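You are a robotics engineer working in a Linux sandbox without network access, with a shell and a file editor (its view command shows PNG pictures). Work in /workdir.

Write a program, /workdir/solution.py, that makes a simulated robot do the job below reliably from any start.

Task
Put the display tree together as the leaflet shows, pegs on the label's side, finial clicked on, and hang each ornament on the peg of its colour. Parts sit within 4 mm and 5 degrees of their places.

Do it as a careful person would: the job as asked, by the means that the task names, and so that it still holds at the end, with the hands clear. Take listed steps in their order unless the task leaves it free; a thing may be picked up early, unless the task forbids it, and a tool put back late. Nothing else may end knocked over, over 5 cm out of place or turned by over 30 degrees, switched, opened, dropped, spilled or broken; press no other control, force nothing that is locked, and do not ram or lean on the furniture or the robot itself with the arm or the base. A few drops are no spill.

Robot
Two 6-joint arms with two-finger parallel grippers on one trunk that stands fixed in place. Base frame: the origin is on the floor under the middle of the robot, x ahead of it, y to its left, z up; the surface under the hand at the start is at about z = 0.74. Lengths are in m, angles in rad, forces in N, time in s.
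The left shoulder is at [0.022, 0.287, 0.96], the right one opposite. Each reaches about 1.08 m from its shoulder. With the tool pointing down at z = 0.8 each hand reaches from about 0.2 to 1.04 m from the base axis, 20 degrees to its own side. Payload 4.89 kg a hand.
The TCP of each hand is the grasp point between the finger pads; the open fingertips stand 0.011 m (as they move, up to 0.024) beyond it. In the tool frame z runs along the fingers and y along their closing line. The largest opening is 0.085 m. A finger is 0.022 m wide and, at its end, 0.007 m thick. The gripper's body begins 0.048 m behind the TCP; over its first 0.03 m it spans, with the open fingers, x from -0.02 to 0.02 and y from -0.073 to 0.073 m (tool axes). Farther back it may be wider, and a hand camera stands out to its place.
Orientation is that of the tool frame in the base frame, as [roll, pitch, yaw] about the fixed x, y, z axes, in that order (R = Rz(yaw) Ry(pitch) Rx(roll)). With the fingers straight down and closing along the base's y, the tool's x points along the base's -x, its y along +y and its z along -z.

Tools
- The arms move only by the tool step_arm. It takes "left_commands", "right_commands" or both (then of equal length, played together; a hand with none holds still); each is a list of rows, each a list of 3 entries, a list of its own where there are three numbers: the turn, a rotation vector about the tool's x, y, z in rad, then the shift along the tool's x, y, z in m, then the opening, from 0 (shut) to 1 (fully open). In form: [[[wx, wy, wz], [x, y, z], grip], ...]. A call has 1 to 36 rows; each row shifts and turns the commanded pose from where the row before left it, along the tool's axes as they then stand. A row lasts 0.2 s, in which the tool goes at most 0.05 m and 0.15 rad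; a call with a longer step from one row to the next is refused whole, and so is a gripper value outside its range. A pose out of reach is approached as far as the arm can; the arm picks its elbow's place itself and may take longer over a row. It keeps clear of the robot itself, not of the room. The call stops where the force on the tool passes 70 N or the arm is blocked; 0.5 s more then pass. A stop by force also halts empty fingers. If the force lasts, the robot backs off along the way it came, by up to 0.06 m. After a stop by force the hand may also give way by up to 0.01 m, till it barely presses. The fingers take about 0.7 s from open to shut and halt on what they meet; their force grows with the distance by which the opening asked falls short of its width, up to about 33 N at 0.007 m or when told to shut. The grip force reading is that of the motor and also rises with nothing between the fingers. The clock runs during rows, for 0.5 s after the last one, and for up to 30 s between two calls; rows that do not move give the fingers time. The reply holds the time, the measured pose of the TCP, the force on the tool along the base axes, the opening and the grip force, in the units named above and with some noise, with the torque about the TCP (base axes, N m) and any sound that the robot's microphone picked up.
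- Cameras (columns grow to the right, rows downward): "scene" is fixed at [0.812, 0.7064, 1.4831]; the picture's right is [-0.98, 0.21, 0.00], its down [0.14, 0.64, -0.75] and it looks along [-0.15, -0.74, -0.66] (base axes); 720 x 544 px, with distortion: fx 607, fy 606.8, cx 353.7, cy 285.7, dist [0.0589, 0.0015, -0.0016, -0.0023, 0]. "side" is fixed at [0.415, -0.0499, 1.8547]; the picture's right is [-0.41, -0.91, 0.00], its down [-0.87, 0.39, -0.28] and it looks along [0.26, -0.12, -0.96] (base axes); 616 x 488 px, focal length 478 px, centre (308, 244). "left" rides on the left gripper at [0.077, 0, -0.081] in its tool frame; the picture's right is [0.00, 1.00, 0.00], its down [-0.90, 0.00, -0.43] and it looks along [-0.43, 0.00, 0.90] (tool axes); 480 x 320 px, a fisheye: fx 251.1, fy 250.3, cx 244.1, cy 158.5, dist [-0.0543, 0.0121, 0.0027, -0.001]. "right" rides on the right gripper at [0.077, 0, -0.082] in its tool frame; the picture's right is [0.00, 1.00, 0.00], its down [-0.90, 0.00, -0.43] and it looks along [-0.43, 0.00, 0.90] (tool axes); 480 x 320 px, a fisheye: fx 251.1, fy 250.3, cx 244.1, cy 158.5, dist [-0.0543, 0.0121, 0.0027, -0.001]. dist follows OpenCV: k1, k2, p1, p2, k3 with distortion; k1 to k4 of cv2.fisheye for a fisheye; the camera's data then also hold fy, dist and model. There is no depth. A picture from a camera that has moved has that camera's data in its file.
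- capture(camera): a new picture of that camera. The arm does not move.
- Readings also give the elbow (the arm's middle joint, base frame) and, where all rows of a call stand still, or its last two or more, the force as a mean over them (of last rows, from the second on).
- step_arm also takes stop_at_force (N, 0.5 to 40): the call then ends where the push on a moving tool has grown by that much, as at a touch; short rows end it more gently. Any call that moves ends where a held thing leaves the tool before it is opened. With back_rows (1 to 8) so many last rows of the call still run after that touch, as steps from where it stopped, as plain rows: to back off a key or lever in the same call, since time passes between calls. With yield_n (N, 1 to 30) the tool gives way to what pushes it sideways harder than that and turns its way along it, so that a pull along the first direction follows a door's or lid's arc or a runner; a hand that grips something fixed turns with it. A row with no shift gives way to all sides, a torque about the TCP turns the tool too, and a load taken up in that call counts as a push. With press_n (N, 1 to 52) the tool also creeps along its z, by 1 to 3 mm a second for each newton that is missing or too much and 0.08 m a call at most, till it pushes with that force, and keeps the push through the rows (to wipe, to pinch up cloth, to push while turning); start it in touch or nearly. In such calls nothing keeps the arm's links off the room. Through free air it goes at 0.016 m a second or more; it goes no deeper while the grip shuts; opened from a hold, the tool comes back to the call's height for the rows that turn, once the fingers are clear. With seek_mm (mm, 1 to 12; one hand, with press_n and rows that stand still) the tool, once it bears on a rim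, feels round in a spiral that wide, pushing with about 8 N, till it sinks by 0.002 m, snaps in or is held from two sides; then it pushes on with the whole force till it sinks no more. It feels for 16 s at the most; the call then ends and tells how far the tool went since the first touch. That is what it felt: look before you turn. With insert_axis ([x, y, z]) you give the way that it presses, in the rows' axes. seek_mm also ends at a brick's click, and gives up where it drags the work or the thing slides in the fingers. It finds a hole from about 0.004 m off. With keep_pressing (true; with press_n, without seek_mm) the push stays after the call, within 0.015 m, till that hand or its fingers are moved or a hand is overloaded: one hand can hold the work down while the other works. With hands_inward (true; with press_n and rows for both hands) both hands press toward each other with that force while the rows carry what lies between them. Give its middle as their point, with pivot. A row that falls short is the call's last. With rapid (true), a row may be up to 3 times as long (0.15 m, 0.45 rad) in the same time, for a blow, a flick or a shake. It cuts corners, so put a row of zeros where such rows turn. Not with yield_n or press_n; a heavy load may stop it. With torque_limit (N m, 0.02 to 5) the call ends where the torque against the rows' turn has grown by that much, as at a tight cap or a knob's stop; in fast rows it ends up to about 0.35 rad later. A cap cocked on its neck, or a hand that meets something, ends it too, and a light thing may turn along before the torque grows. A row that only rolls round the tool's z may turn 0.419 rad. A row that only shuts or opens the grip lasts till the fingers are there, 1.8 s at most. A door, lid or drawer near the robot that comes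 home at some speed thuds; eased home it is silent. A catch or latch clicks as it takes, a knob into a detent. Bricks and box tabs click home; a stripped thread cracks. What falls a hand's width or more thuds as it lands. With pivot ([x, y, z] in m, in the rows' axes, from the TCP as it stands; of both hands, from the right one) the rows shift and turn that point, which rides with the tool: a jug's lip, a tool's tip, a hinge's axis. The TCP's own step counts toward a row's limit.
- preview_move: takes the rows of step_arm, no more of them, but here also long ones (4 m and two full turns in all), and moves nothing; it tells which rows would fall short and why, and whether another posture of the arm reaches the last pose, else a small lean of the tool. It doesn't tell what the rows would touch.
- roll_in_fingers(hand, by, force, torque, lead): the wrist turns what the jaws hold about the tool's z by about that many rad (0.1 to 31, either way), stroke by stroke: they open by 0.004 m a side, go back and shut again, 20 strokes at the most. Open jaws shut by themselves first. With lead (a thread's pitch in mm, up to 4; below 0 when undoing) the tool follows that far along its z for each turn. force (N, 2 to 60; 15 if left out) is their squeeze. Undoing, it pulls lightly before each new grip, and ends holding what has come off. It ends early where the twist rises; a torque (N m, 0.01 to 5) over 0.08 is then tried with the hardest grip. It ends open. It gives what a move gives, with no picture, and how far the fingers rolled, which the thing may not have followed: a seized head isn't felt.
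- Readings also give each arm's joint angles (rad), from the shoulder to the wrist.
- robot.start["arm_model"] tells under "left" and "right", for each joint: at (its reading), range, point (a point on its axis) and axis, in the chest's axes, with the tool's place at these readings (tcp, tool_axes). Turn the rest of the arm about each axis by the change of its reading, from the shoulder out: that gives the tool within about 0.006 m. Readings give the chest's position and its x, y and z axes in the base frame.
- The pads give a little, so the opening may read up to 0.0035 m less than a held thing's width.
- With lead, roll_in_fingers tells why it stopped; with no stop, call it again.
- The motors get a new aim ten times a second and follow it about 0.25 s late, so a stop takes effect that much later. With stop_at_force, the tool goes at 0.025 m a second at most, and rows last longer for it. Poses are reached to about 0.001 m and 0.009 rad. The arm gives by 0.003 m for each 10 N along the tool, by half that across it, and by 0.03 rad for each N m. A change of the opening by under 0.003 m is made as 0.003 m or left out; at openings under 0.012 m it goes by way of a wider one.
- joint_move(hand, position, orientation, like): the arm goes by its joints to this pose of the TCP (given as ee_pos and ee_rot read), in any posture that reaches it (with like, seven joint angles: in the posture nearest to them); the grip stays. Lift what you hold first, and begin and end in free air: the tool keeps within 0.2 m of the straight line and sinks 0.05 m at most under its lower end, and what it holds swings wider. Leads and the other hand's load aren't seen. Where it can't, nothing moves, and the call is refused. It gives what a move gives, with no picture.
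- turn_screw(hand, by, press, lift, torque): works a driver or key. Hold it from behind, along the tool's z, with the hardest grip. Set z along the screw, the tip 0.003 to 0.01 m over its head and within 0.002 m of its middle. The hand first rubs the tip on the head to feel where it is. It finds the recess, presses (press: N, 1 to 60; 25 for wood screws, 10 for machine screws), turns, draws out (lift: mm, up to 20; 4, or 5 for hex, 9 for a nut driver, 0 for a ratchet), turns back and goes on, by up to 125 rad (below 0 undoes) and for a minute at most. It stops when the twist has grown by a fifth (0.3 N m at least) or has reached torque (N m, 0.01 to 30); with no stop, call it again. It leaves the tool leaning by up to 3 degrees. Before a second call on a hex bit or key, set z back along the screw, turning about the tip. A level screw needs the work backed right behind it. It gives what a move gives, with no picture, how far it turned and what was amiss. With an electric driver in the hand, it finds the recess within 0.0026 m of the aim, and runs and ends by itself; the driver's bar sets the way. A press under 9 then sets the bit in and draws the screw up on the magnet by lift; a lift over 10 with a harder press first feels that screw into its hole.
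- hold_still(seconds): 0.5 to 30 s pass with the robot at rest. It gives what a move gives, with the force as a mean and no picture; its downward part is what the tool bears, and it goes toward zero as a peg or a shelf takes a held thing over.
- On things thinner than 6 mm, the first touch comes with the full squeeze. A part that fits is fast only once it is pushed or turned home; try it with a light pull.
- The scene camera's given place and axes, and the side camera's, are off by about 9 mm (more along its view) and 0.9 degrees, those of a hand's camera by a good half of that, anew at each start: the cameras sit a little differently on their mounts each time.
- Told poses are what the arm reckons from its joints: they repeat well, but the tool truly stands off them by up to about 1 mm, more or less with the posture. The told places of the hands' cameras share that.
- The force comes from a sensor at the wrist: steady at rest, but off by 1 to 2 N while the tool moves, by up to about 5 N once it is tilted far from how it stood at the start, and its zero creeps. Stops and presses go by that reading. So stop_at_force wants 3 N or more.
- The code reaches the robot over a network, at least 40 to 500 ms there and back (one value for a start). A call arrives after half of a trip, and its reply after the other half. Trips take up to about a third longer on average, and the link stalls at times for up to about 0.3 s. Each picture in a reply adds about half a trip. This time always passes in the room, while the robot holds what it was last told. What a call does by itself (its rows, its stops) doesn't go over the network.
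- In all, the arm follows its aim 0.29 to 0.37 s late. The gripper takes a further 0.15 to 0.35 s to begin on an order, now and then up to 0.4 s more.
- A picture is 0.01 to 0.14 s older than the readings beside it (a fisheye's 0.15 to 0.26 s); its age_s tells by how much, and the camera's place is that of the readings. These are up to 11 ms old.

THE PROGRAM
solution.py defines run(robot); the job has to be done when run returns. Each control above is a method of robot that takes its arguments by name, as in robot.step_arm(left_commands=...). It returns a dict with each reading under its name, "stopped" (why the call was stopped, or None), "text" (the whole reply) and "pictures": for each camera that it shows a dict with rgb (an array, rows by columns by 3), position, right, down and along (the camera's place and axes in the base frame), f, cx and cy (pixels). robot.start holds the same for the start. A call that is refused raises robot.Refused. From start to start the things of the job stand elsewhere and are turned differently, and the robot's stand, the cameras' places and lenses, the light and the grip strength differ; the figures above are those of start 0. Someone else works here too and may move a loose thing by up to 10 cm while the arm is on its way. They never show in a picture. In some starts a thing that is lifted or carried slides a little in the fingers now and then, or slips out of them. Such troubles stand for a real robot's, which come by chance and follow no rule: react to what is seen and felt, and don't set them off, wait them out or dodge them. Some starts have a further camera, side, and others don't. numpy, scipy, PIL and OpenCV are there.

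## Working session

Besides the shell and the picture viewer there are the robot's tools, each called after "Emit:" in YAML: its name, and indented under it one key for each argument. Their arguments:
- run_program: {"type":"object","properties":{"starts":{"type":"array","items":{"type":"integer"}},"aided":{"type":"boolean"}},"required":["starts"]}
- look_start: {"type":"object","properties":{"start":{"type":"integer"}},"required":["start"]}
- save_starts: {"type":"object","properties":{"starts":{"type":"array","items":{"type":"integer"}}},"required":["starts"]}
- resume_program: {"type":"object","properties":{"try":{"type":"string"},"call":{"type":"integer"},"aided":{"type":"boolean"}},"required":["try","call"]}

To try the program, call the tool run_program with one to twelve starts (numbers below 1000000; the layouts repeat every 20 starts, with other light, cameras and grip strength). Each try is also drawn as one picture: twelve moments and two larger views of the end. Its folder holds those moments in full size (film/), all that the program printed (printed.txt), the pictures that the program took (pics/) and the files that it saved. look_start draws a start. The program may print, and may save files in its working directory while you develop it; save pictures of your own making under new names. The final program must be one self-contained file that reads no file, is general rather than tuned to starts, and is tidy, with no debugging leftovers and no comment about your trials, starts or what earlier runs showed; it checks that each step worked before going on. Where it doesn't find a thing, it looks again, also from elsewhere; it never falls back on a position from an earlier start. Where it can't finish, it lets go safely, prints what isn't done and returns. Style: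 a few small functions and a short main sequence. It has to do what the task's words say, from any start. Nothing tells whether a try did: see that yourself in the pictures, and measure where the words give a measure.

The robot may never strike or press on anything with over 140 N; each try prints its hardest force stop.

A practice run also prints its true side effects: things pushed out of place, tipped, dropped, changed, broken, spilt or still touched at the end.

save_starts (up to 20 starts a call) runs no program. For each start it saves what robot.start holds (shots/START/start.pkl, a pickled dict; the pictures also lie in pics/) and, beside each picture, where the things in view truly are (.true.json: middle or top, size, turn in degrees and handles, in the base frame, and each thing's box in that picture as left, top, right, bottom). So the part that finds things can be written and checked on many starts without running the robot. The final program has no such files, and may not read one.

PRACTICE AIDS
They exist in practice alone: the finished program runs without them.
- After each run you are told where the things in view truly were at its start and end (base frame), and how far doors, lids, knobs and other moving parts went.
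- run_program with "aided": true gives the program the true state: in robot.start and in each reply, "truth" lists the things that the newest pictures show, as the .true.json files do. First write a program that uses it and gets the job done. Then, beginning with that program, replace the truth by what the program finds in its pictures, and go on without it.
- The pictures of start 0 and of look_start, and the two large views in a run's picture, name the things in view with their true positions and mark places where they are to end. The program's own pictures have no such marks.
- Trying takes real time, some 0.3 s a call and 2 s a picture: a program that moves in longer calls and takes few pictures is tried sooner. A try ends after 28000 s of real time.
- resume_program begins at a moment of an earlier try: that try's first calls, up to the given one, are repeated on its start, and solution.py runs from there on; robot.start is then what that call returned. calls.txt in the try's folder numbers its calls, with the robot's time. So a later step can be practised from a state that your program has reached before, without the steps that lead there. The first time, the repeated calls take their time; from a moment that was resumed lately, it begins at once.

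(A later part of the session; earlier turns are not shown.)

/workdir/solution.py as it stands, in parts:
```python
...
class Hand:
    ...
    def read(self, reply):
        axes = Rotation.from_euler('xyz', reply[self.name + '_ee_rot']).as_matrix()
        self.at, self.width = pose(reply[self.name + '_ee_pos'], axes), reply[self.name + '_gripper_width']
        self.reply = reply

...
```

View /workdir/view/end040.png

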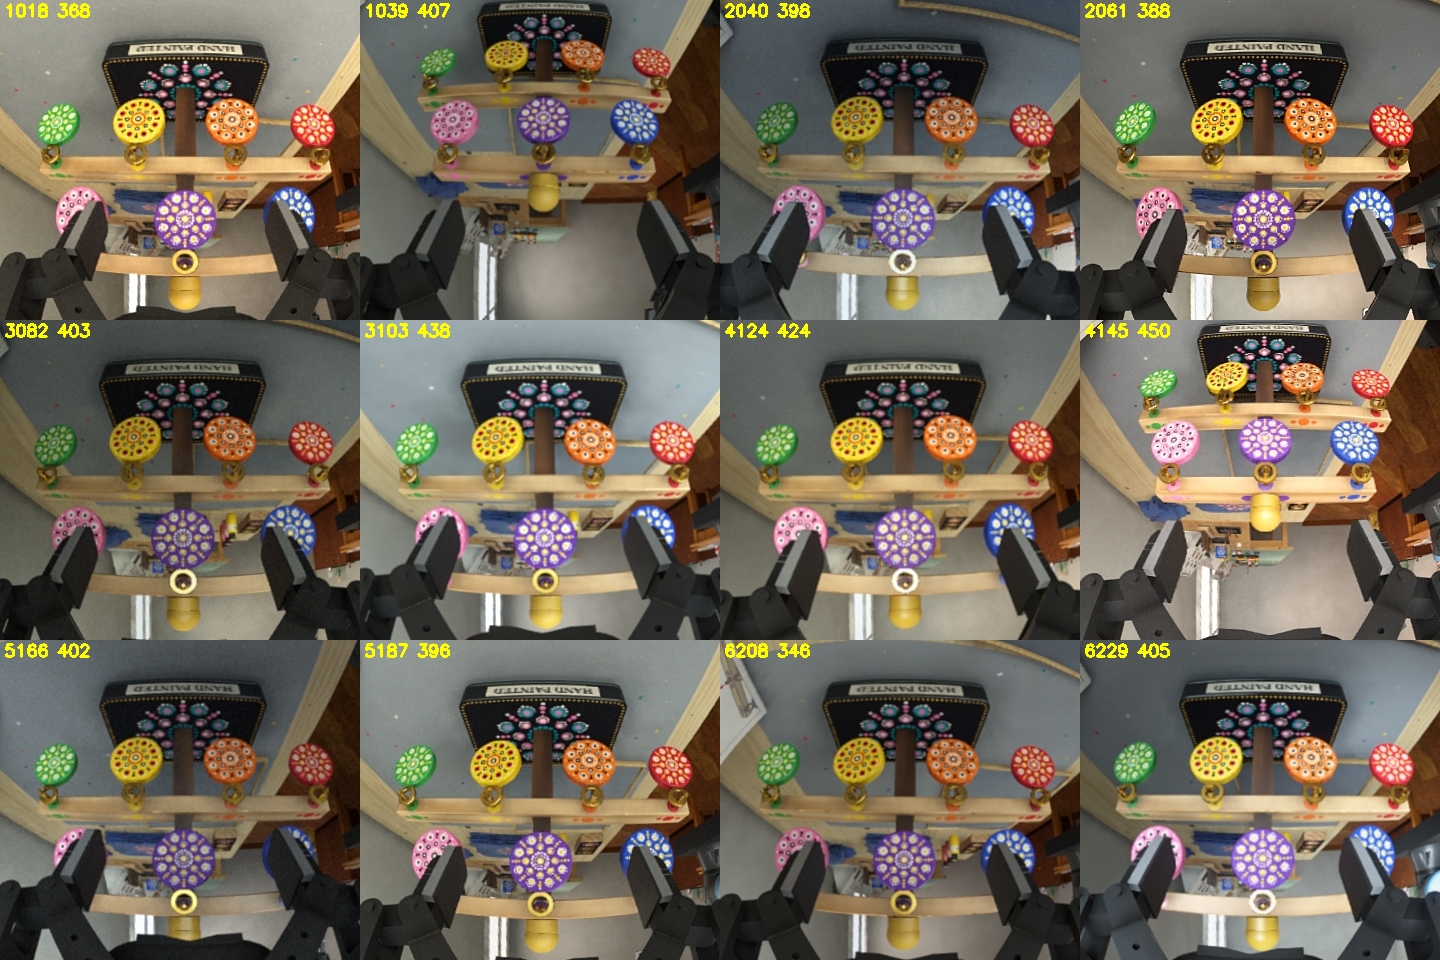

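View /workdir/start0/pics/000_scene.png

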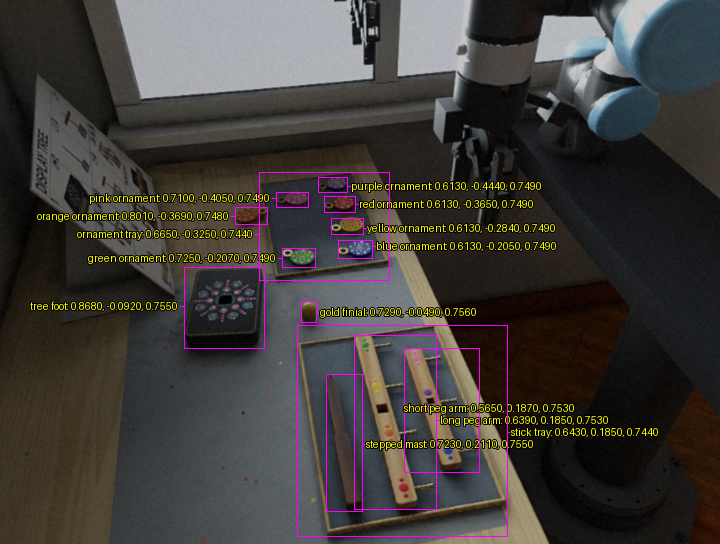

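Emit:
run_program:
  starts: [7250,7271,8292,8313,9334,9355,10376,10397,11400,11421,12444,12459]

```text
start 7250: the program ran to its end; ended at 882 s after 345 calls; force stops 0; side effects: none; picture: runs/041_start7250/film.png
truly, at the start (base frame, m): tree foot middle [0.823, -0.149, 0.755], turned -89.0 degrees; stepped mast middle [0.717, 0.149, 0.755], turned -89.0 degrees; red ornament middle [0.569, -0.474, 0.749], turned -90.0 degrees; orange ornament middle [0.671, -0.372, 0.749], turned -127.0 degrees; yellow ornament middle [0.569, -0.394, 0.749], turned -86.0 degrees; green ornament middle [0.797, -0.496, 0.744], turned 149.0 degrees; long peg arm middle [0.635, 0.119, 0.753], turned -89.0 degrees; blue ornament middle [0.57, -0.315, 0.749], turned -91.0 degrees; purple ornament middle [0.569, -0.554, 0.749], turned -87.0 degrees; pink ornament middle [0.652, -0.528, 0.749], turned -2.0 degrees; short peg arm middle [0.561, 0.117, 0.753], turned -89.0 degrees; gold finial middle [0.825, -0.011, 0.756], turned -38.0 degrees; ornament tray middle [0.622, -0.435, 0.744], turned -90.0 degrees; stick tray middle [0.638, 0.119, 0.744], turned -89.0 degrees
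truly, at the end (base frame, m): tree foot middle [0.757, -0.127, 0.755], turned 1.0 degrees; stepped mast middle [0.757, -0.128, 0.86], turned -179.0 degrees; red ornament middle [0.629, -0.157, 0.834], turned 12.0 degrees; orange ornament middle [0.715, -0.154, 0.834], turned 9.0 degrees; yellow ornament middle [0.801, -0.153, 0.834], turned 1.0 degrees; green ornament middle [0.887, -0.15, 0.834], turned 1.0 degrees; long peg arm middle [0.758, -0.143, 0.861], turned 1.0 degrees; blue ornament middle [0.672, -0.159, 0.923], turned 10.0 degrees; purple ornament middle [0.758, -0.155, 0.924], turned 5.0 degrees; pink ornament middle [0.844, -0.153, 0.924], turned 3.0 degrees; short peg arm middle [0.757, -0.144, 0.951], turned 1.0 degrees; gold finial middle [0.757, -0.128, 0.975], turned -53.0 degrees; fabric paint caddy middle [0.575, 0.42, 0.753], turned -90.0 degrees
All parts are on the tree.

start 7271: the program ran to its end; ended at 812 s after 325 calls; force stops 0; side effects: none; picture: runs/041_start7271/film.png
truly, at the start (base frame, m): tree foot middle [0.788, -0.038, 0.755], turned 3.0 degrees; stepped mast middle [0.732, 0.238, 0.755], turned -89.0 degrees; red ornament middle [0.624, -0.389, 0.749], turned -75.0 degrees; orange ornament middle [0.703, -0.313, 0.749], turned -167.0 degrees; yellow ornament middle [0.603, -0.311, 0.749], turned -71.0 degrees; green ornament middle [0.721, -0.208, 0.75], turned -58.0 degrees; long peg arm middle [0.649, 0.209, 0.753], turned -89.0 degrees; blue ornament middle [0.583, -0.234, 0.749], turned -76.0 degrees; purple ornament middle [0.644, -0.465, 0.749], turned -71.0 degrees; pink ornament middle [0.739, -0.449, 0.749], turned -62.0 degrees; short peg arm middle [0.575, 0.207, 0.753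], turned -89.0 degrees; gold finial middle [0.723, 0.066, 0.761], turned -17.0 degrees; ornament tray middle [0.664, -0.336, 0.744], turned -75.0 degrees; stick tray middle [0.652, 0.209, 0.744], turned -89.0 degrees
truly, at the end (base frame, m): tree foot middle [0.742, -0.037, 0.755], turned 3.0 degrees; stepped mast middle [0.741, -0.037, 0.86], turned -177.0 degrees; red ornament middle [0.614, -0.072, 0.834], turned 8.0 degrees; orange ornament middle [0.7, -0.07, 0.834], turned 9.0 degrees; yellow ornament middle [0.786, -0.064, 0.834], turned 7.0 degrees; green ornament middle [0.872, -0.059, 0.833], turned -4.0 degrees; long peg arm middle [0.743, -0.053, 0.861], turned 3.0 degrees; blue ornament middle [0.657, -0.069, 0.924], turned 11.0 degrees; purple ornament middle [0.742, -0.064, 0.923], turned 3.0 degrees; pink ornament middle [0.828, -0.061, 0.923], turned 3.0 degrees; short peg arm middle [0.742, -0.053, 0.951], turned 3.0 degrees; gold finial middle [0.741, -0.038, 0.975], turned -17.0 degrees; fabric paint caddy middle [0.575, 0.52, 0.753], turned -90.0 degrees
All parts are on the tree.

start 8292: the program ran to its end; ended at 987 s after 374 calls; force stops 0; side effects: none; picture: runs/041_start8292/film.png
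truly, at the start (base frame, m): tree foot middle [0.733, -0.077, 0.755], turned 179.0 degrees; stepped mast middle [0.661, 0.232, 0.755], turned -94.0 degrees; red ornament middle [0.492, -0.382, 0.749], turned -96.0 degrees; orange ornament middle [0.593, -0.352, 0.749], turned -99.0 degrees; yellow ornament middle [0.5, -0.301, 0.749], turned -92.0 degrees; green ornament middle [0.618, -0.253, 0.749], turned 143.0 degrees; long peg arm middle [0.576, 0.209, 0.753], turned -93.0 degrees; blue ornament middle [0.508, -0.223, 0.749], turned -97.0 degrees; purple ornament middle [0.484, -0.461, 0.749], turned -92.0 degrees; pink ornament middle [0.709, -0.407, 0.744], turned -163.0 degrees; short peg arm middle [0.502, 0.213, 0.753], turned -93.0 degrees; gold finial middle [0.716, -0.186, 0.756], turned -90.0 degrees; stick tray middle [0.58, 0.208, 0.744], turned -93.0 degrees; ornament tray middle [0.548, -0.347, 0.744], turned -96.0 degrees; yellow fabric paint middle [0.56, 0.45, 0.779], turned -60.0 degrees
truly, at the end (base frame, m): tree foot middle [0.654, -0.048, 0.755], turned -2.0 degrees; stepped mast middle [0.654, -0.048, 0.86], turned -92.0 degrees; red ornament middle [0.525, -0.069, 0.834], turned -3.0 degrees; orange ornament middle [0.611, -0.074, 0.834], turned -5.0 degrees; yellow ornament middle [0.696, -0.077, 0.834], turned -13.0 degrees; green ornament middle [0.782, -0.08, 0.834], turned 2.0 degrees; long peg arm middle [0.654, -0.063, 0.861], turned -2.0 degrees; blue ornament middle [0.567, -0.072, 0.923], turned 3.0 degrees; purple ornament middle [0.653, -0.073, 0.923], turned -1.0 degrees; pink ornament middle [0.739, -0.08, 0.923], turned 11.0 degrees; short peg arm middle [0.653, -0.064, 0.951], turned -2.0 degrees; gold finial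 middle [0.654, -0.048, 0.975], turned -88.0 degrees; yellow fabric paint middle [0.56, 0.45, 0.779], turned -60.0 degrees; fabric paint caddy middle [0.475, 0.52, 0.753], turned -90.0 degrees; pink fabric paint middle [0.56, 0.515, 0.779], turned -75.0 degrees; ornament tray middle [0.548, -0.347, 0.744], turned -96.0 degrees
All parts are on the tree.

start 8313: the program ran to its end; ended at 899 s after 352 calls; force stops 0; side effects: none; picture: runs/041_start8313/film.png
truly, at the start (base frame, m): tree foot middle [0.823, -0.094, 0.755], turned -8.0 degrees; stepped mast middle [0.785, 0.199, 0.755], turned -88.0 degrees; red ornament middle [0.67, -0.449, 0.749], turned -90.0 degrees; orange ornament middle [0.782, -0.412, 0.749], turned 14.0 degrees; yellow ornament middle [0.67, -0.369, 0.749], turned -86.0 degrees; green ornament middle [0.808, -0.316, 0.75], turned -123.0 degrees; long peg arm middle [0.703, 0.167, 0.753], turned -87.0 degrees; blue ornament middle [0.67, -0.29, 0.749], turned -91.0 degrees; purple ornament middle [0.67, -0.529, 0.749], turned -86.0 degrees; pink ornament middle [0.791, -0.502, 0.749], turned -99.0 degrees; short peg arm middle [0.629, 0.163, 0.753], turned -87.0 degrees; gold finial middle [0.859, 0.015, 0.756], turned 89.0 degrees; stick tray middle [0.707, 0.167, 0.744], turned -87.0 degrees; ornament tray middle [0.722, -0.409, 0.744], turned -90.0 degrees
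truly, at the end (base frame, m): tree foot middle [0.725, -0.087, 0.755], turned 2.0 degrees; stepped mast middle [0.725, -0.088, 0.86], turned -178.0 degrees; red ornament middle [0.597, -0.12, 0.834], turned 6.0 degrees; orange ornament middle [0.683, -0.118, 0.834], turned 6.0 degrees; yellow ornament middle [0.769, -0.114, 0.834], turned 6.0 degrees; green ornament middle [0.855, -0.109, 0.833], turned 19.0 degrees; long peg arm middle [0.726, -0.103, 0.861], turned 2.0 degrees; blue ornament middle [0.64, -0.119, 0.923], turned -10.0 degrees; purple ornament middle [0.726, -0.115, 0.923], turned 7.0 degrees; pink ornament middle [0.812, -0.111, 0.923], turned 3.0 degrees; short peg arm middle [0.725, -0.103, 0.951], turned 2.0 degrees; gold finial middle [0.725, -0.088, 0.975], turned -2.0 degrees
All parts are on the tree.

start 9334: the program ran to its end; ended at 1041 s after 401 calls; force stops 0; side effects: none; picture: runs/041_start9334/film.png
truly, at the start (base frame, m): tree foot middle [0.735, -0.054, 0.755], turned 177.0 degrees; stepped mast middle [0.7, 0.253, 0.755], turned -90.0 degrees; red ornament middle [0.563, -0.365, 0.749], turned -90.0 degrees; orange ornament middle [0.667, -0.459, 0.75], turned -151.0 degrees; yellow ornament middle [0.563, -0.284, 0.749], turned -86.0 degrees; green ornament middle [0.688, -0.198, 0.75], turned -80.0 degrees; long peg arm middle [0.617, 0.225, 0.753], turned -90.0 degrees; blue ornament middle [0.563, -0.205, 0.749], turned -91.0 degrees; purple ornament middle [0.563, -0.444, 0.749], turned -86.0 degrees; pink ornament middle [0.758, -0.31, 0.744], turned 1.0 degrees; short peg arm middle [0.543, 0.225, 0.753], turned -90.0 degrees; gold finial middle [0.772, 0.067, 0.756], turned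 133.0 degrees; stick tray middle [0.62, 0.225, 0.744], turned -90.0 degrees; ornament tray middle [0.615, -0.325, 0.744], turned -90.0 degrees; yellow fabric paint middle [0.61, 0.45, 0.779], turned -60.0 degrees; pink fabric paint middle [0.61, 0.515, 0.779], turned -75.0 degrees
truly, at the end (base frame, m): tree foot middle [0.675, -0.036, 0.755], turned -5.0 degrees; stepped mast middle [0.675, -0.036, 0.86], turned -95.0 degrees; red ornament middle [0.544, -0.052, 0.834], turned 3.0 degrees; orange ornament middle [0.629, -0.059, 0.834], turned -4.0 degrees; yellow ornament middle [0.715, -0.067, 0.834], turned -5.0 degrees; green ornament middle [0.801, -0.074, 0.834], turned -5.0 degrees; long peg arm middle [0.673, -0.051, 0.861], turned -5.0 degrees; blue ornament middle [0.586, -0.058, 0.923], turned -2.0 degrees; purple ornament middle [0.672, -0.065, 0.923], turned -7.0 degrees; pink ornament middle [0.758, -0.07, 0.923], turned -3.0 degrees; short peg arm middle [0.673, -0.052, 0.951], turned -5.0 degrees; gold finial middle [0.675, -0.036, 0.975], turned 134.0 degrees; fabric paint caddy middle [0.525, 0.52, 0.753], turned -90.0 degrees; yellow fabric paint middle [0.61, 0.45, 0.779], turned -60.0 degrees; pink fabric paint middle [0.61, 0.515, 0.779], turned -75.0 degrees
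Trying again: the green is no longer there
All parts are on the tree.

start 9355: the program ran to its end; ended at 947 s after 360 calls; force stops 0; side effects: none; picture: runs/041_start9355/film.png
truly, at the start (base frame, m): tree foot middle [0.824, -0.051, 0.755], turned -90.0 degrees; stepped mast middle [0.75, 0.253, 0.755], turned -90.0 degrees; red ornament middle [0.582, -0.382, 0.749], turned -95.0 degrees; orange ornament middle [0.704, -0.355, 0.749], turned 126.0 degrees; yellow ornament middle [0.59, -0.302, 0.749], turned -91.0 degrees; green ornament middle [0.699, -0.249, 0.749], turned -139.0 degrees; long peg arm middle [0.666, 0.225, 0.753], turned -90.0 degrees; blue ornament middle [0.597, -0.223, 0.749], turned -96.0 degrees; purple ornament middle [0.575, -0.461, 0.749], turned -92.0 degrees; pink ornament middle [0.7, -0.455, 0.749], turned 75.0 degrees; short peg arm middle [0.593, 0.225, 0.753], turned -90.0 degrees; gold finial middle [0.725, 0.046, 0.756], turned 9.0 degrees; ornament tray middle [0.638, -0.347, 0.744], turned -95.0 degrees; stick tray middle [0.67, 0.225, 0.744], turned -90.0 degrees; leaflet middle [1.054, -0.339, 0.873], turned -88.0 degrees; yellow fabric paint middle [0.66, 0.45, 0.779], turned -60.0 degrees
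truly, at the end (base frame, m): tree foot middle [0.758, -0.033, 0.755], turned -1.0 degrees; stepped mast middle [0.758, -0.033, 0.86], turned 179.0 degrees; red ornament middle [0.629, -0.058, 0.833], turned 10.0 degrees; orange ornament middle [0.715, -0.06, 0.834], turned 9.0 degrees; yellow ornament middle [0.8, -0.062, 0.834], turned 0.0 degrees; green ornament middle [0.886, -0.063, 0.834], turned -1.0 degrees; long peg arm middle [0.758, -0.049, 0.861], turned -1.0 degrees; blue ornament middle [0.671, -0.061, 0.923], turned -6.0 degrees; purple ornament middle [0.758, -0.061, 0.924], turned 2.0 degrees; pink ornament middle [0.843, -0.063, 0.924], turned 1.0 degrees; short peg arm middle [0.758, -0.049, 0.951], turned -1.0 degrees; gold finial middle [0.758, -0.034, 0.975], turned -6.0 degrees; fabric paint caddy middle [0.575, 0.52, 0.753], turned -90.0 degrees
Trying again: the long arm is no longer there
All parts are on the tree.

start 10376: the program ran to its end; ended at 936 s after 339 calls; force stops 0; side effects: none; picture: runs/041_start10376/film.png
truly, at the start (base frame, m): tree foot middle [0.936, -0.048, 0.755], turned -30.0 degrees; stepped mast middle [0.85, 0.253, 0.755], turned -90.0 degrees; red ornament middle [0.693, -0.378, 0.749], turned -93.0 degrees; orange ornament middle [0.792, -0.343, 0.749], turned -96.0 degrees; yellow ornament middle [0.697, -0.297, 0.749], turned -89.0 degrees; green ornament middle [0.82, -0.244, 0.749], turned 46.0 degrees; long peg arm middle [0.767, 0.225, 0.753], turned -90.0 degrees; blue ornament middle [0.701, -0.218, 0.749], turned -94.0 degrees; purple ornament middle [0.689, -0.457, 0.749], turned -89.0 degrees; pink ornament middle [0.777, -0.46, 0.749], turned -81.0 degrees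; short peg arm middle [0.693, 0.225, 0.753], turned -90.0 degrees; gold finial middle [0.85, 0.095, 0.761], turned 90.0 degrees; ornament tray middle [0.747, -0.34, 0.744], turned -93.0 degrees; stick tray middle [0.77, 0.225, 0.744], turned -90.0 degrees
truly, at the end (base frame, m): tree foot middle [0.767, -0.03, 0.755], turned 1.0 degrees; stepped mast middle [0.767, -0.031, 0.86], turned -179.0 degrees; red ornament middle [0.638, -0.06, 0.833], turned 9.0 degrees; orange ornament middle [0.724, -0.059, 0.833], turned 1.0 degrees; yellow ornament middle [0.81, -0.058, 0.834], turned 1.0 degrees; green ornament middle [0.896, -0.057, 0.834], turned 1.0 degrees; long peg arm middle [0.767, -0.047, 0.861], turned 1.0 degrees; blue ornament middle [0.681, -0.059, 0.923], turned -4.0 degrees; purple ornament middle [0.767, -0.058, 0.923], turned 1.0 degrees; pink ornament middle [0.853, -0.058, 0.923], turned 1.0 degrees; short peg arm middle [0.767, -0.047, 0.951], turned 1.0 degrees; gold finial middle [0.767, -0.031, 0.975], turned 90.0 degrees
Trying again: the green is no longer there
All parts are on the tree.

start 10397: the program ran to its end; ended at 869 s after 341 calls; force stops 0; side effects: none; picture: runs/041_start10397/film.png
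truly, at the start (base frame, m): tree foot middle [0.765, -0.048, 0.755], turned -88.0 degrees; stepped mast middle [0.7, 0.253, 0.755], turned -90.0 degrees; red ornament middle [0.541, -0.381, 0.749], turned -84.0 degrees; orange ornament middle [0.64, -0.35, 0.749], turned 37.0 degrees; yellow ornament middle [0.533, -0.301, 0.749], turned -80.0 degrees; green ornament middle [0.768, -0.3, 0.744], turned -97.0 degrees; long peg arm middle [0.617, 0.225, 0.753], turned -90.0 degrees; blue ornament middle [0.524, -0.222, 0.749], turned -85.0 degrees; purple ornament middle [0.55, -0.46, 0.749], turned -80.0 degrees; pink ornament middle [0.632, -0.46, 0.749], turned 164.0 degrees; short peg arm middle [0.543, 0.225, 0.753], turned -90.0 degrees; gold finial middle [0.7, 0.095, 0.761], turned 90.0 degrees; ornament tray middle [0.589, -0.336, 0.744], turned -84.0 degrees; stick tray middle [0.62, 0.225, 0.744], turned -90.0 degrees
truly, at the end (base frame, m): tree foot middle [0.659, -0.028, 0.755], turned 2.0 degrees; stepped mast middle [0.659, -0.028, 0.86], turned -178.0 degrees; red ornament middle [0.532, -0.062, 0.833], turned 10.0 degrees; orange ornament middle [0.618, -0.058, 0.833], turned 11.0 degrees; yellow ornament middle [0.703, -0.055, 0.833], turned 4.0 degrees; green ornament middle [0.789, -0.052, 0.833], turned -1.0 degrees; long peg arm middle [0.66, -0.044, 0.861], turned 2.0 degrees; blue ornament middle [0.574, -0.059, 0.923], turned -7.0 degrees; purple ornament middle [0.66, -0.054, 0.923], turned 5.0 degrees; pink ornament middle [0.746, -0.052, 0.923], turned 4.0 degrees; short peg arm middle [0.66, -0.044, 0.951], turned 2.0 degrees; gold finial middle [0.659, -0.028, 0.975], turned 90.0 degrees; fabric paint caddy middle [0.525,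 0.52, 0.753], turned -90.0 degrees; yellow fabric paint middle [0.61, 0.45, 0.779], turned -60.0 degrees; pink fabric paint middle [0.61, 0.515, 0.779], turned -75.0 degrees; ornament tray middle [0.589, -0.336, 0.744], turned -84.0 degrees
All parts are on the tree.

start 11400: the program ran to its end; ended at 914 s after 339 calls; force stops 0; side effects: none; picture: runs/041_start11400/film.png
truly, at the start (base frame, m): tree foot middle [0.868, -0.092, 0.755], turned 81.0 degrees; stepped mast middle [0.724, 0.211, 0.755], turned -92.0 degrees; red ornament middle [0.613, -0.365, 0.749], turned -90.0 degrees; orange ornament middle [0.801, -0.369, 0.748], turned 97.0 degrees; yellow ornament middle [0.613, -0.284, 0.749], turned -86.0 degrees; green ornament middle [0.725, -0.208, 0.749], turned -127.0 degrees; long peg arm middle [0.639, 0.185, 0.753], turned -92.0 degrees; blue ornament middle [0.613, -0.205, 0.749], turned -91.0 degrees; purple ornament middle [0.613, -0.444, 0.749], turned -86.0 degrees; pink ornament middle [0.71, -0.406, 0.749], turned -94.0 degrees; short peg arm middle [0.565, 0.187, 0.753], turned -92.0 degrees; gold finial middle [0.729, -0.049, 0.756], turned -126.0 degrees; stick tray middle [0.643, 0.185, 0.744], turned -92.0 degrees; ornament tray middle [0.665, -0.325, 0.744], turned -90.0 degrees
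truly, at the end (base frame, m): tree foot middle [0.759, -0.067, 0.755], turned 3.0 degrees; stepped mast middle [0.759, -0.068, 0.86], turned 3.0 degrees; red ornament middle [0.632, -0.101, 0.833], turned 12.0 degrees; orange ornament middle [0.718, -0.099, 0.833], turned 3.0 degrees; yellow ornament middle [0.804, -0.093, 0.833], turned 8.0 degrees; green ornament middle [0.889, -0.088, 0.833], turned 3.0 degrees; long peg arm middle [0.76, -0.083, 0.861], turned 3.0 degrees; blue ornament middle [0.675, -0.101, 0.923], turned -7.0 degrees; purple ornament middle [0.761, -0.094, 0.923], turned 9.0 degrees; pink ornament middle [0.847, -0.091, 0.923], turned 8.0 degrees; short peg arm middle [0.76, -0.083, 0.951], turned 3.0 degrees; gold finial middle [0.759, -0.068, 0.975], turned -126.0 degrees; fabric paint caddy middle [0.575, 0.52, 0.753], turned -90.0 degrees
All parts are on the tree.

start 11421: the program ran to its end; ended at 878 s after 342 calls; force stops 0; side effects: none; picture: runs/041_start11421/film.png
truly, at the start (base frame, m): tree foot middle [0.846, 0.052, 0.755], turned -96.0 degrees; stepped mast middle [0.7, 0.253, 0.755], turned -90.0 degrees; red ornament middle [0.546, -0.387, 0.749], turned -86.0 degrees; orange ornament middle [0.749, -0.198, 0.744], turned -5.0 degrees; yellow ornament middle [0.539, -0.307, 0.749], turned -82.0 degrees; green ornament middle [0.63, -0.227, 0.749], turned 136.0 degrees; long peg arm middle [0.617, 0.225, 0.753], turned -90.0 degrees; blue ornament middle [0.533, -0.228, 0.749], turned -87.0 degrees; purple ornament middle [0.552, -0.466, 0.749], turned -82.0 degrees; pink ornament middle [0.766, -0.403, 0.744], turned -105.0 degrees; short peg arm middle [0.543, 0.225, 0.753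], turned -90.0 degrees; gold finial middle [0.7, 0.095, 0.761], turned 90.0 degrees; ornament tray middle [0.595, -0.343, 0.744], turned -86.0 degrees; stick tray middle [0.62, 0.225, 0.744], turned -90.0 degrees; yellow fabric paint middle [0.61, 0.45, 0.779], turned -60.0 degrees
truly, at the end (base frame, m): tree foot middle [0.709, -0.031, 0.755], turned 5.0 degrees; stepped mast middle [0.709, -0.031, 0.86], turned -175.0 degrees; red ornament middle [0.583, -0.07, 0.833], turned 15.0 degrees; orange ornament middle [0.668, -0.063, 0.834], turned 14.0 degrees; yellow ornament middle [0.754, -0.055, 0.834], turned 5.0 degrees; green ornament middle [0.84, -0.047, 0.834], turned 5.0 degrees; long peg arm middle [0.71, -0.047, 0.861], turned 5.0 degrees; blue ornament middle [0.626, -0.067, 0.924], turned -1.0 degrees; purple ornament middle [0.712, -0.058, 0.924], turned 7.0 degrees; pink ornament middle [0.797, -0.051, 0.924], turned -14.0 degrees; short peg arm middle [0.711, -0.047, 0.951], turned 4.0 degrees; gold finial middle [0.709, -0.032, 0.975], turned 90.0 degrees; fabric paint caddy middle [0.525, 0.52, 0.753], turned -90.0 degrees; yellow fabric paint middle [0.61, 0.45, 0.779], turned -60.0 degrees; pink fabric paint middle [0.61, 0.515, 0.779], turned -75.0 degrees; ornament tray middle [0.595, -0.343, 0.744], turned -86.0 degrees
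All parts are on the tree.

start 12444: the program ran to its end; ended at 959 s after 389 calls; force stops 0; side effects: none; picture: runs/041_start12444/film.png
truly, at the start (base frame, m): tree foot middle [0.868, -0.103, 0.755], turned -91.0 degrees; stepped mast middle [0.804, 0.197, 0.755], turned -89.0 degrees; red ornament middle [0.653, -0.443, 0.749], turned -87.0 degrees; orange ornament middle [0.756, -0.512, 0.749], turned 178.0 degrees; yellow ornament middle [0.649, -0.362, 0.749], turned -83.0 degrees; green ornament middle [0.736, -0.286, 0.749], turned 40.0 degrees; long peg arm middle [0.721, 0.168, 0.753], turned -89.0 degrees; blue ornament middle [0.645, -0.283, 0.749], turned -88.0 degrees; purple ornament middle [0.657, -0.522, 0.749], turned -83.0 degrees; pink ornament middle [0.844, -0.47, 0.748], turned 120.0 degrees; short peg arm middle [0.647, 0.167, 0.753], turned -89.0 degrees; gold finial middle [0.758, -0.044, 0.756], turned 166.0 degrees; stick tray middle [0.724, 0.168, 0.744], turned -89.0 degrees; ornament tray middle [0.703, -0.4, 0.744], turned -87.0 degrees; yellow fabric paint middle [0.71, 0.4, 0.779], turned -60.0 degrees
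truly, at the end (base frame, m): tree foot middle [0.778, -0.09, 0.755], turned -5.0 degrees; stepped mast middle [0.778, -0.09, 0.86], turned 175.0 degrees; red ornament middle [0.647, -0.106, 0.834], turned -6.0 degrees; orange ornament middle [0.733, -0.115, 0.834], turned -2.0 degrees; yellow ornament middle [0.818, -0.122, 0.834], turned 0.0 degrees; green ornament middle [0.904, -0.13, 0.833], turned -5.0 degrees; long peg arm middle [0.777, -0.106, 0.861], turned -5.0 degrees; blue ornament middle [0.689, -0.114, 0.923], turned -12.0 degrees; purple ornament middle [0.776, -0.117, 0.923], turned 0.0 degrees; pink ornament middle [0.861, -0.126, 0.923], turned 8.0 degrees; short peg arm middle [0.776, -0.106, 0.951], turned -5.0 degrees; gold finial middle [0.778, -0.09, 0.975], turned 167.0 degrees
All parts are on the tree.

start 12459: the program ran to its end; ended at 935 s after 372 calls; force stops 0; side effects: none; picture: runs/041_start12459/film.png
truly, at the start (base frame, m): tree foot middle [0.943, -0.044, 0.755], turned -67.0 degrees; stepped mast middle [0.8, 0.204, 0.755], turned -90.0 degrees; red ornament middle [0.668, -0.408, 0.749], turned -87.0 degrees; orange ornament middle [0.851, -0.321, 0.748], turned 125.0 degrees; yellow ornament middle [0.664, -0.327, 0.749], turned -83.0 degrees; green ornament middle [0.749, -0.315, 0.749], turned 18.0 degrees; long peg arm middle [0.716, 0.175, 0.753], turned -90.0 degrees; blue ornament middle [0.66, -0.248, 0.749], turned -89.0 degrees; purple ornament middle [0.672, -0.487, 0.749], turned -84.0 degrees; pink ornament middle [0.851, -0.457, 0.749], turned 107.0 degrees; short peg arm middle [0.642, 0.175, 0.753], turned -90.0 degrees; gold finial middle [0.775, -0.057, 0.756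], turned 154.0 degrees; stick tray middle [0.72, 0.175, 0.744], turned -90.0 degrees; ornament tray middle [0.718, -0.365, 0.744], turned -87.0 degrees; yellow fabric paint middle [0.71, 0.4, 0.779], turned -60.0 degrees; pink fabric paint middle [0.71, 0.465, 0.779], turned -75.0 degrees
truly, at the end (base frame, m): tree foot middle [0.777, -0.074, 0.755], turned 4.0 degrees; stepped mast middle [0.777, -0.074, 0.86], turned -177.0 degrees; red ornament middle [0.65, -0.109, 0.833], turned 13.0 degrees; orange ornament middle [0.736, -0.106, 0.833], turned -1.0 degrees; yellow ornament middle [0.822, -0.098, 0.833], turned 6.0 degrees; green ornament middle [0.908, -0.093, 0.833], turned 4.0 degrees; long peg arm middle [0.778, -0.089, 0.861], turned 3.0 degrees; blue ornament middle [0.693, -0.108, 0.923], turned -4.0 degrees; purple ornament middle [0.779, -0.1, 0.923], turned 8.0 degrees; pink ornament middle [0.865, -0.097, 0.923], turned 5.0 degrees; short peg arm middle [0.778, -0.089, 0.951], turned 3.0 degrees; gold finial middle [0.777, -0.074, 0.975], turned 154.0 degrees
Trying again: the purple is no longer there
All parts are on the tree.
```

```bash
cd /workdir && python3 - <<'E'
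import glob,cv2,numpy as np
tiles=[]
for d in sorted(glob.glob('runs/041_start*')):
    p=sorted(glob.glob(d+'/pics/*_right.png'))
    im=cv2.imread(p[-1])[0:260,60:420]
    cv2.putText(im,d[14:],(4,16),0,.55,(0,255,255),2); tiles.append(im)
cv2.imwrite('view/end041.png',np.vstack([np.hstack(tiles[i:i+4]) for i in (0,4,8)]))
E
cmp solution.py dev/solution_040.py && cmp solution.py runs/041_start12459/solution.py && echo "solution.py is the file that ran"
grep -nE "open\(|pickle|truth|imread|np\.load|TODO|debug|sleep|print\(" solution.py; grep -n '#' solution.py
echo; cat runs/04[01]_start*/printed.txt | sort | uniq -c | cut -c1-140
python3 - <<'E'
import ast,re
s=open('/workdir/solution.py').read(); t=ast.parse(s)
names=[n.name for n in ast.walk(t) if isinstance(n,(ast.FunctionDef,ast.ClassDef))]+[x.id for n in t.body if isinstance(n,ast.Assign) for g in n.targets for x in ast.walk(g) if isinstance(x,ast.Name)]
print('unused:',[n for n in names if len(re.findall(r'\b%s\b'%n,s))<2])
E
```

```text
solution.py is the file that ran
1290:            print('Trying again:', miss)
1296:    print('Not done:', step.__name__.replace('_', ' '), *['(%s)' % thing.name for thing in more])
1316:    print('Not on the tree: ' + ', '.join(missing) if missing else 'All parts are on the tree.')
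26:# ---------------------------------------------------------------- poses
73:# ---------------------------------------------------------------- outlines: rows of point and direction
252:# ---------------------------------------------------------------- seeing
427:# ---------------------------------------------------------------- moving
591:# ---------------------------------------------------------------- finding
709:# ---------------------------------------------------------------- taking and letting go
927:# ---------------------------------------------------------------- the foot's way
987:# ---------------------------------------------------------------- the steps

     24 All parts are on the tree.
      1 Trying again: stopped in row 11 (left hand): the held thing left the tool; the commanded pose is now the measured one
      1 Trying again: stopped in row 5 (left hand): the held thing left the tool; the commanded pose is now the measured one
      2 Trying again: the finial is no longer there
      4 Trying again: the green is no longer there
      2 Trying again: the long arm is no longer there
      1 Trying again: the purple is no longer there
      1 Trying again: the yellow is no longer there
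unused: ['run']
```

View /workdir/view/end041.png

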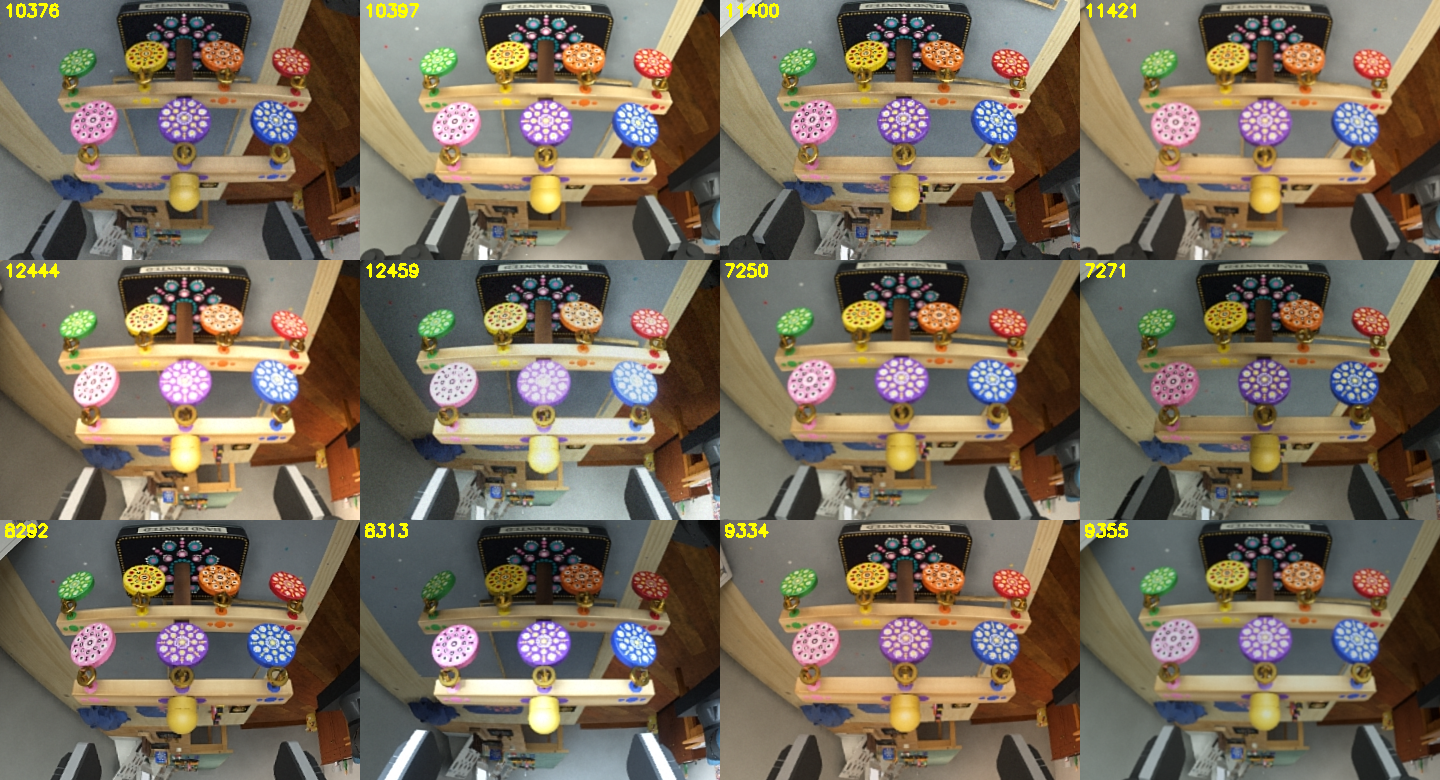

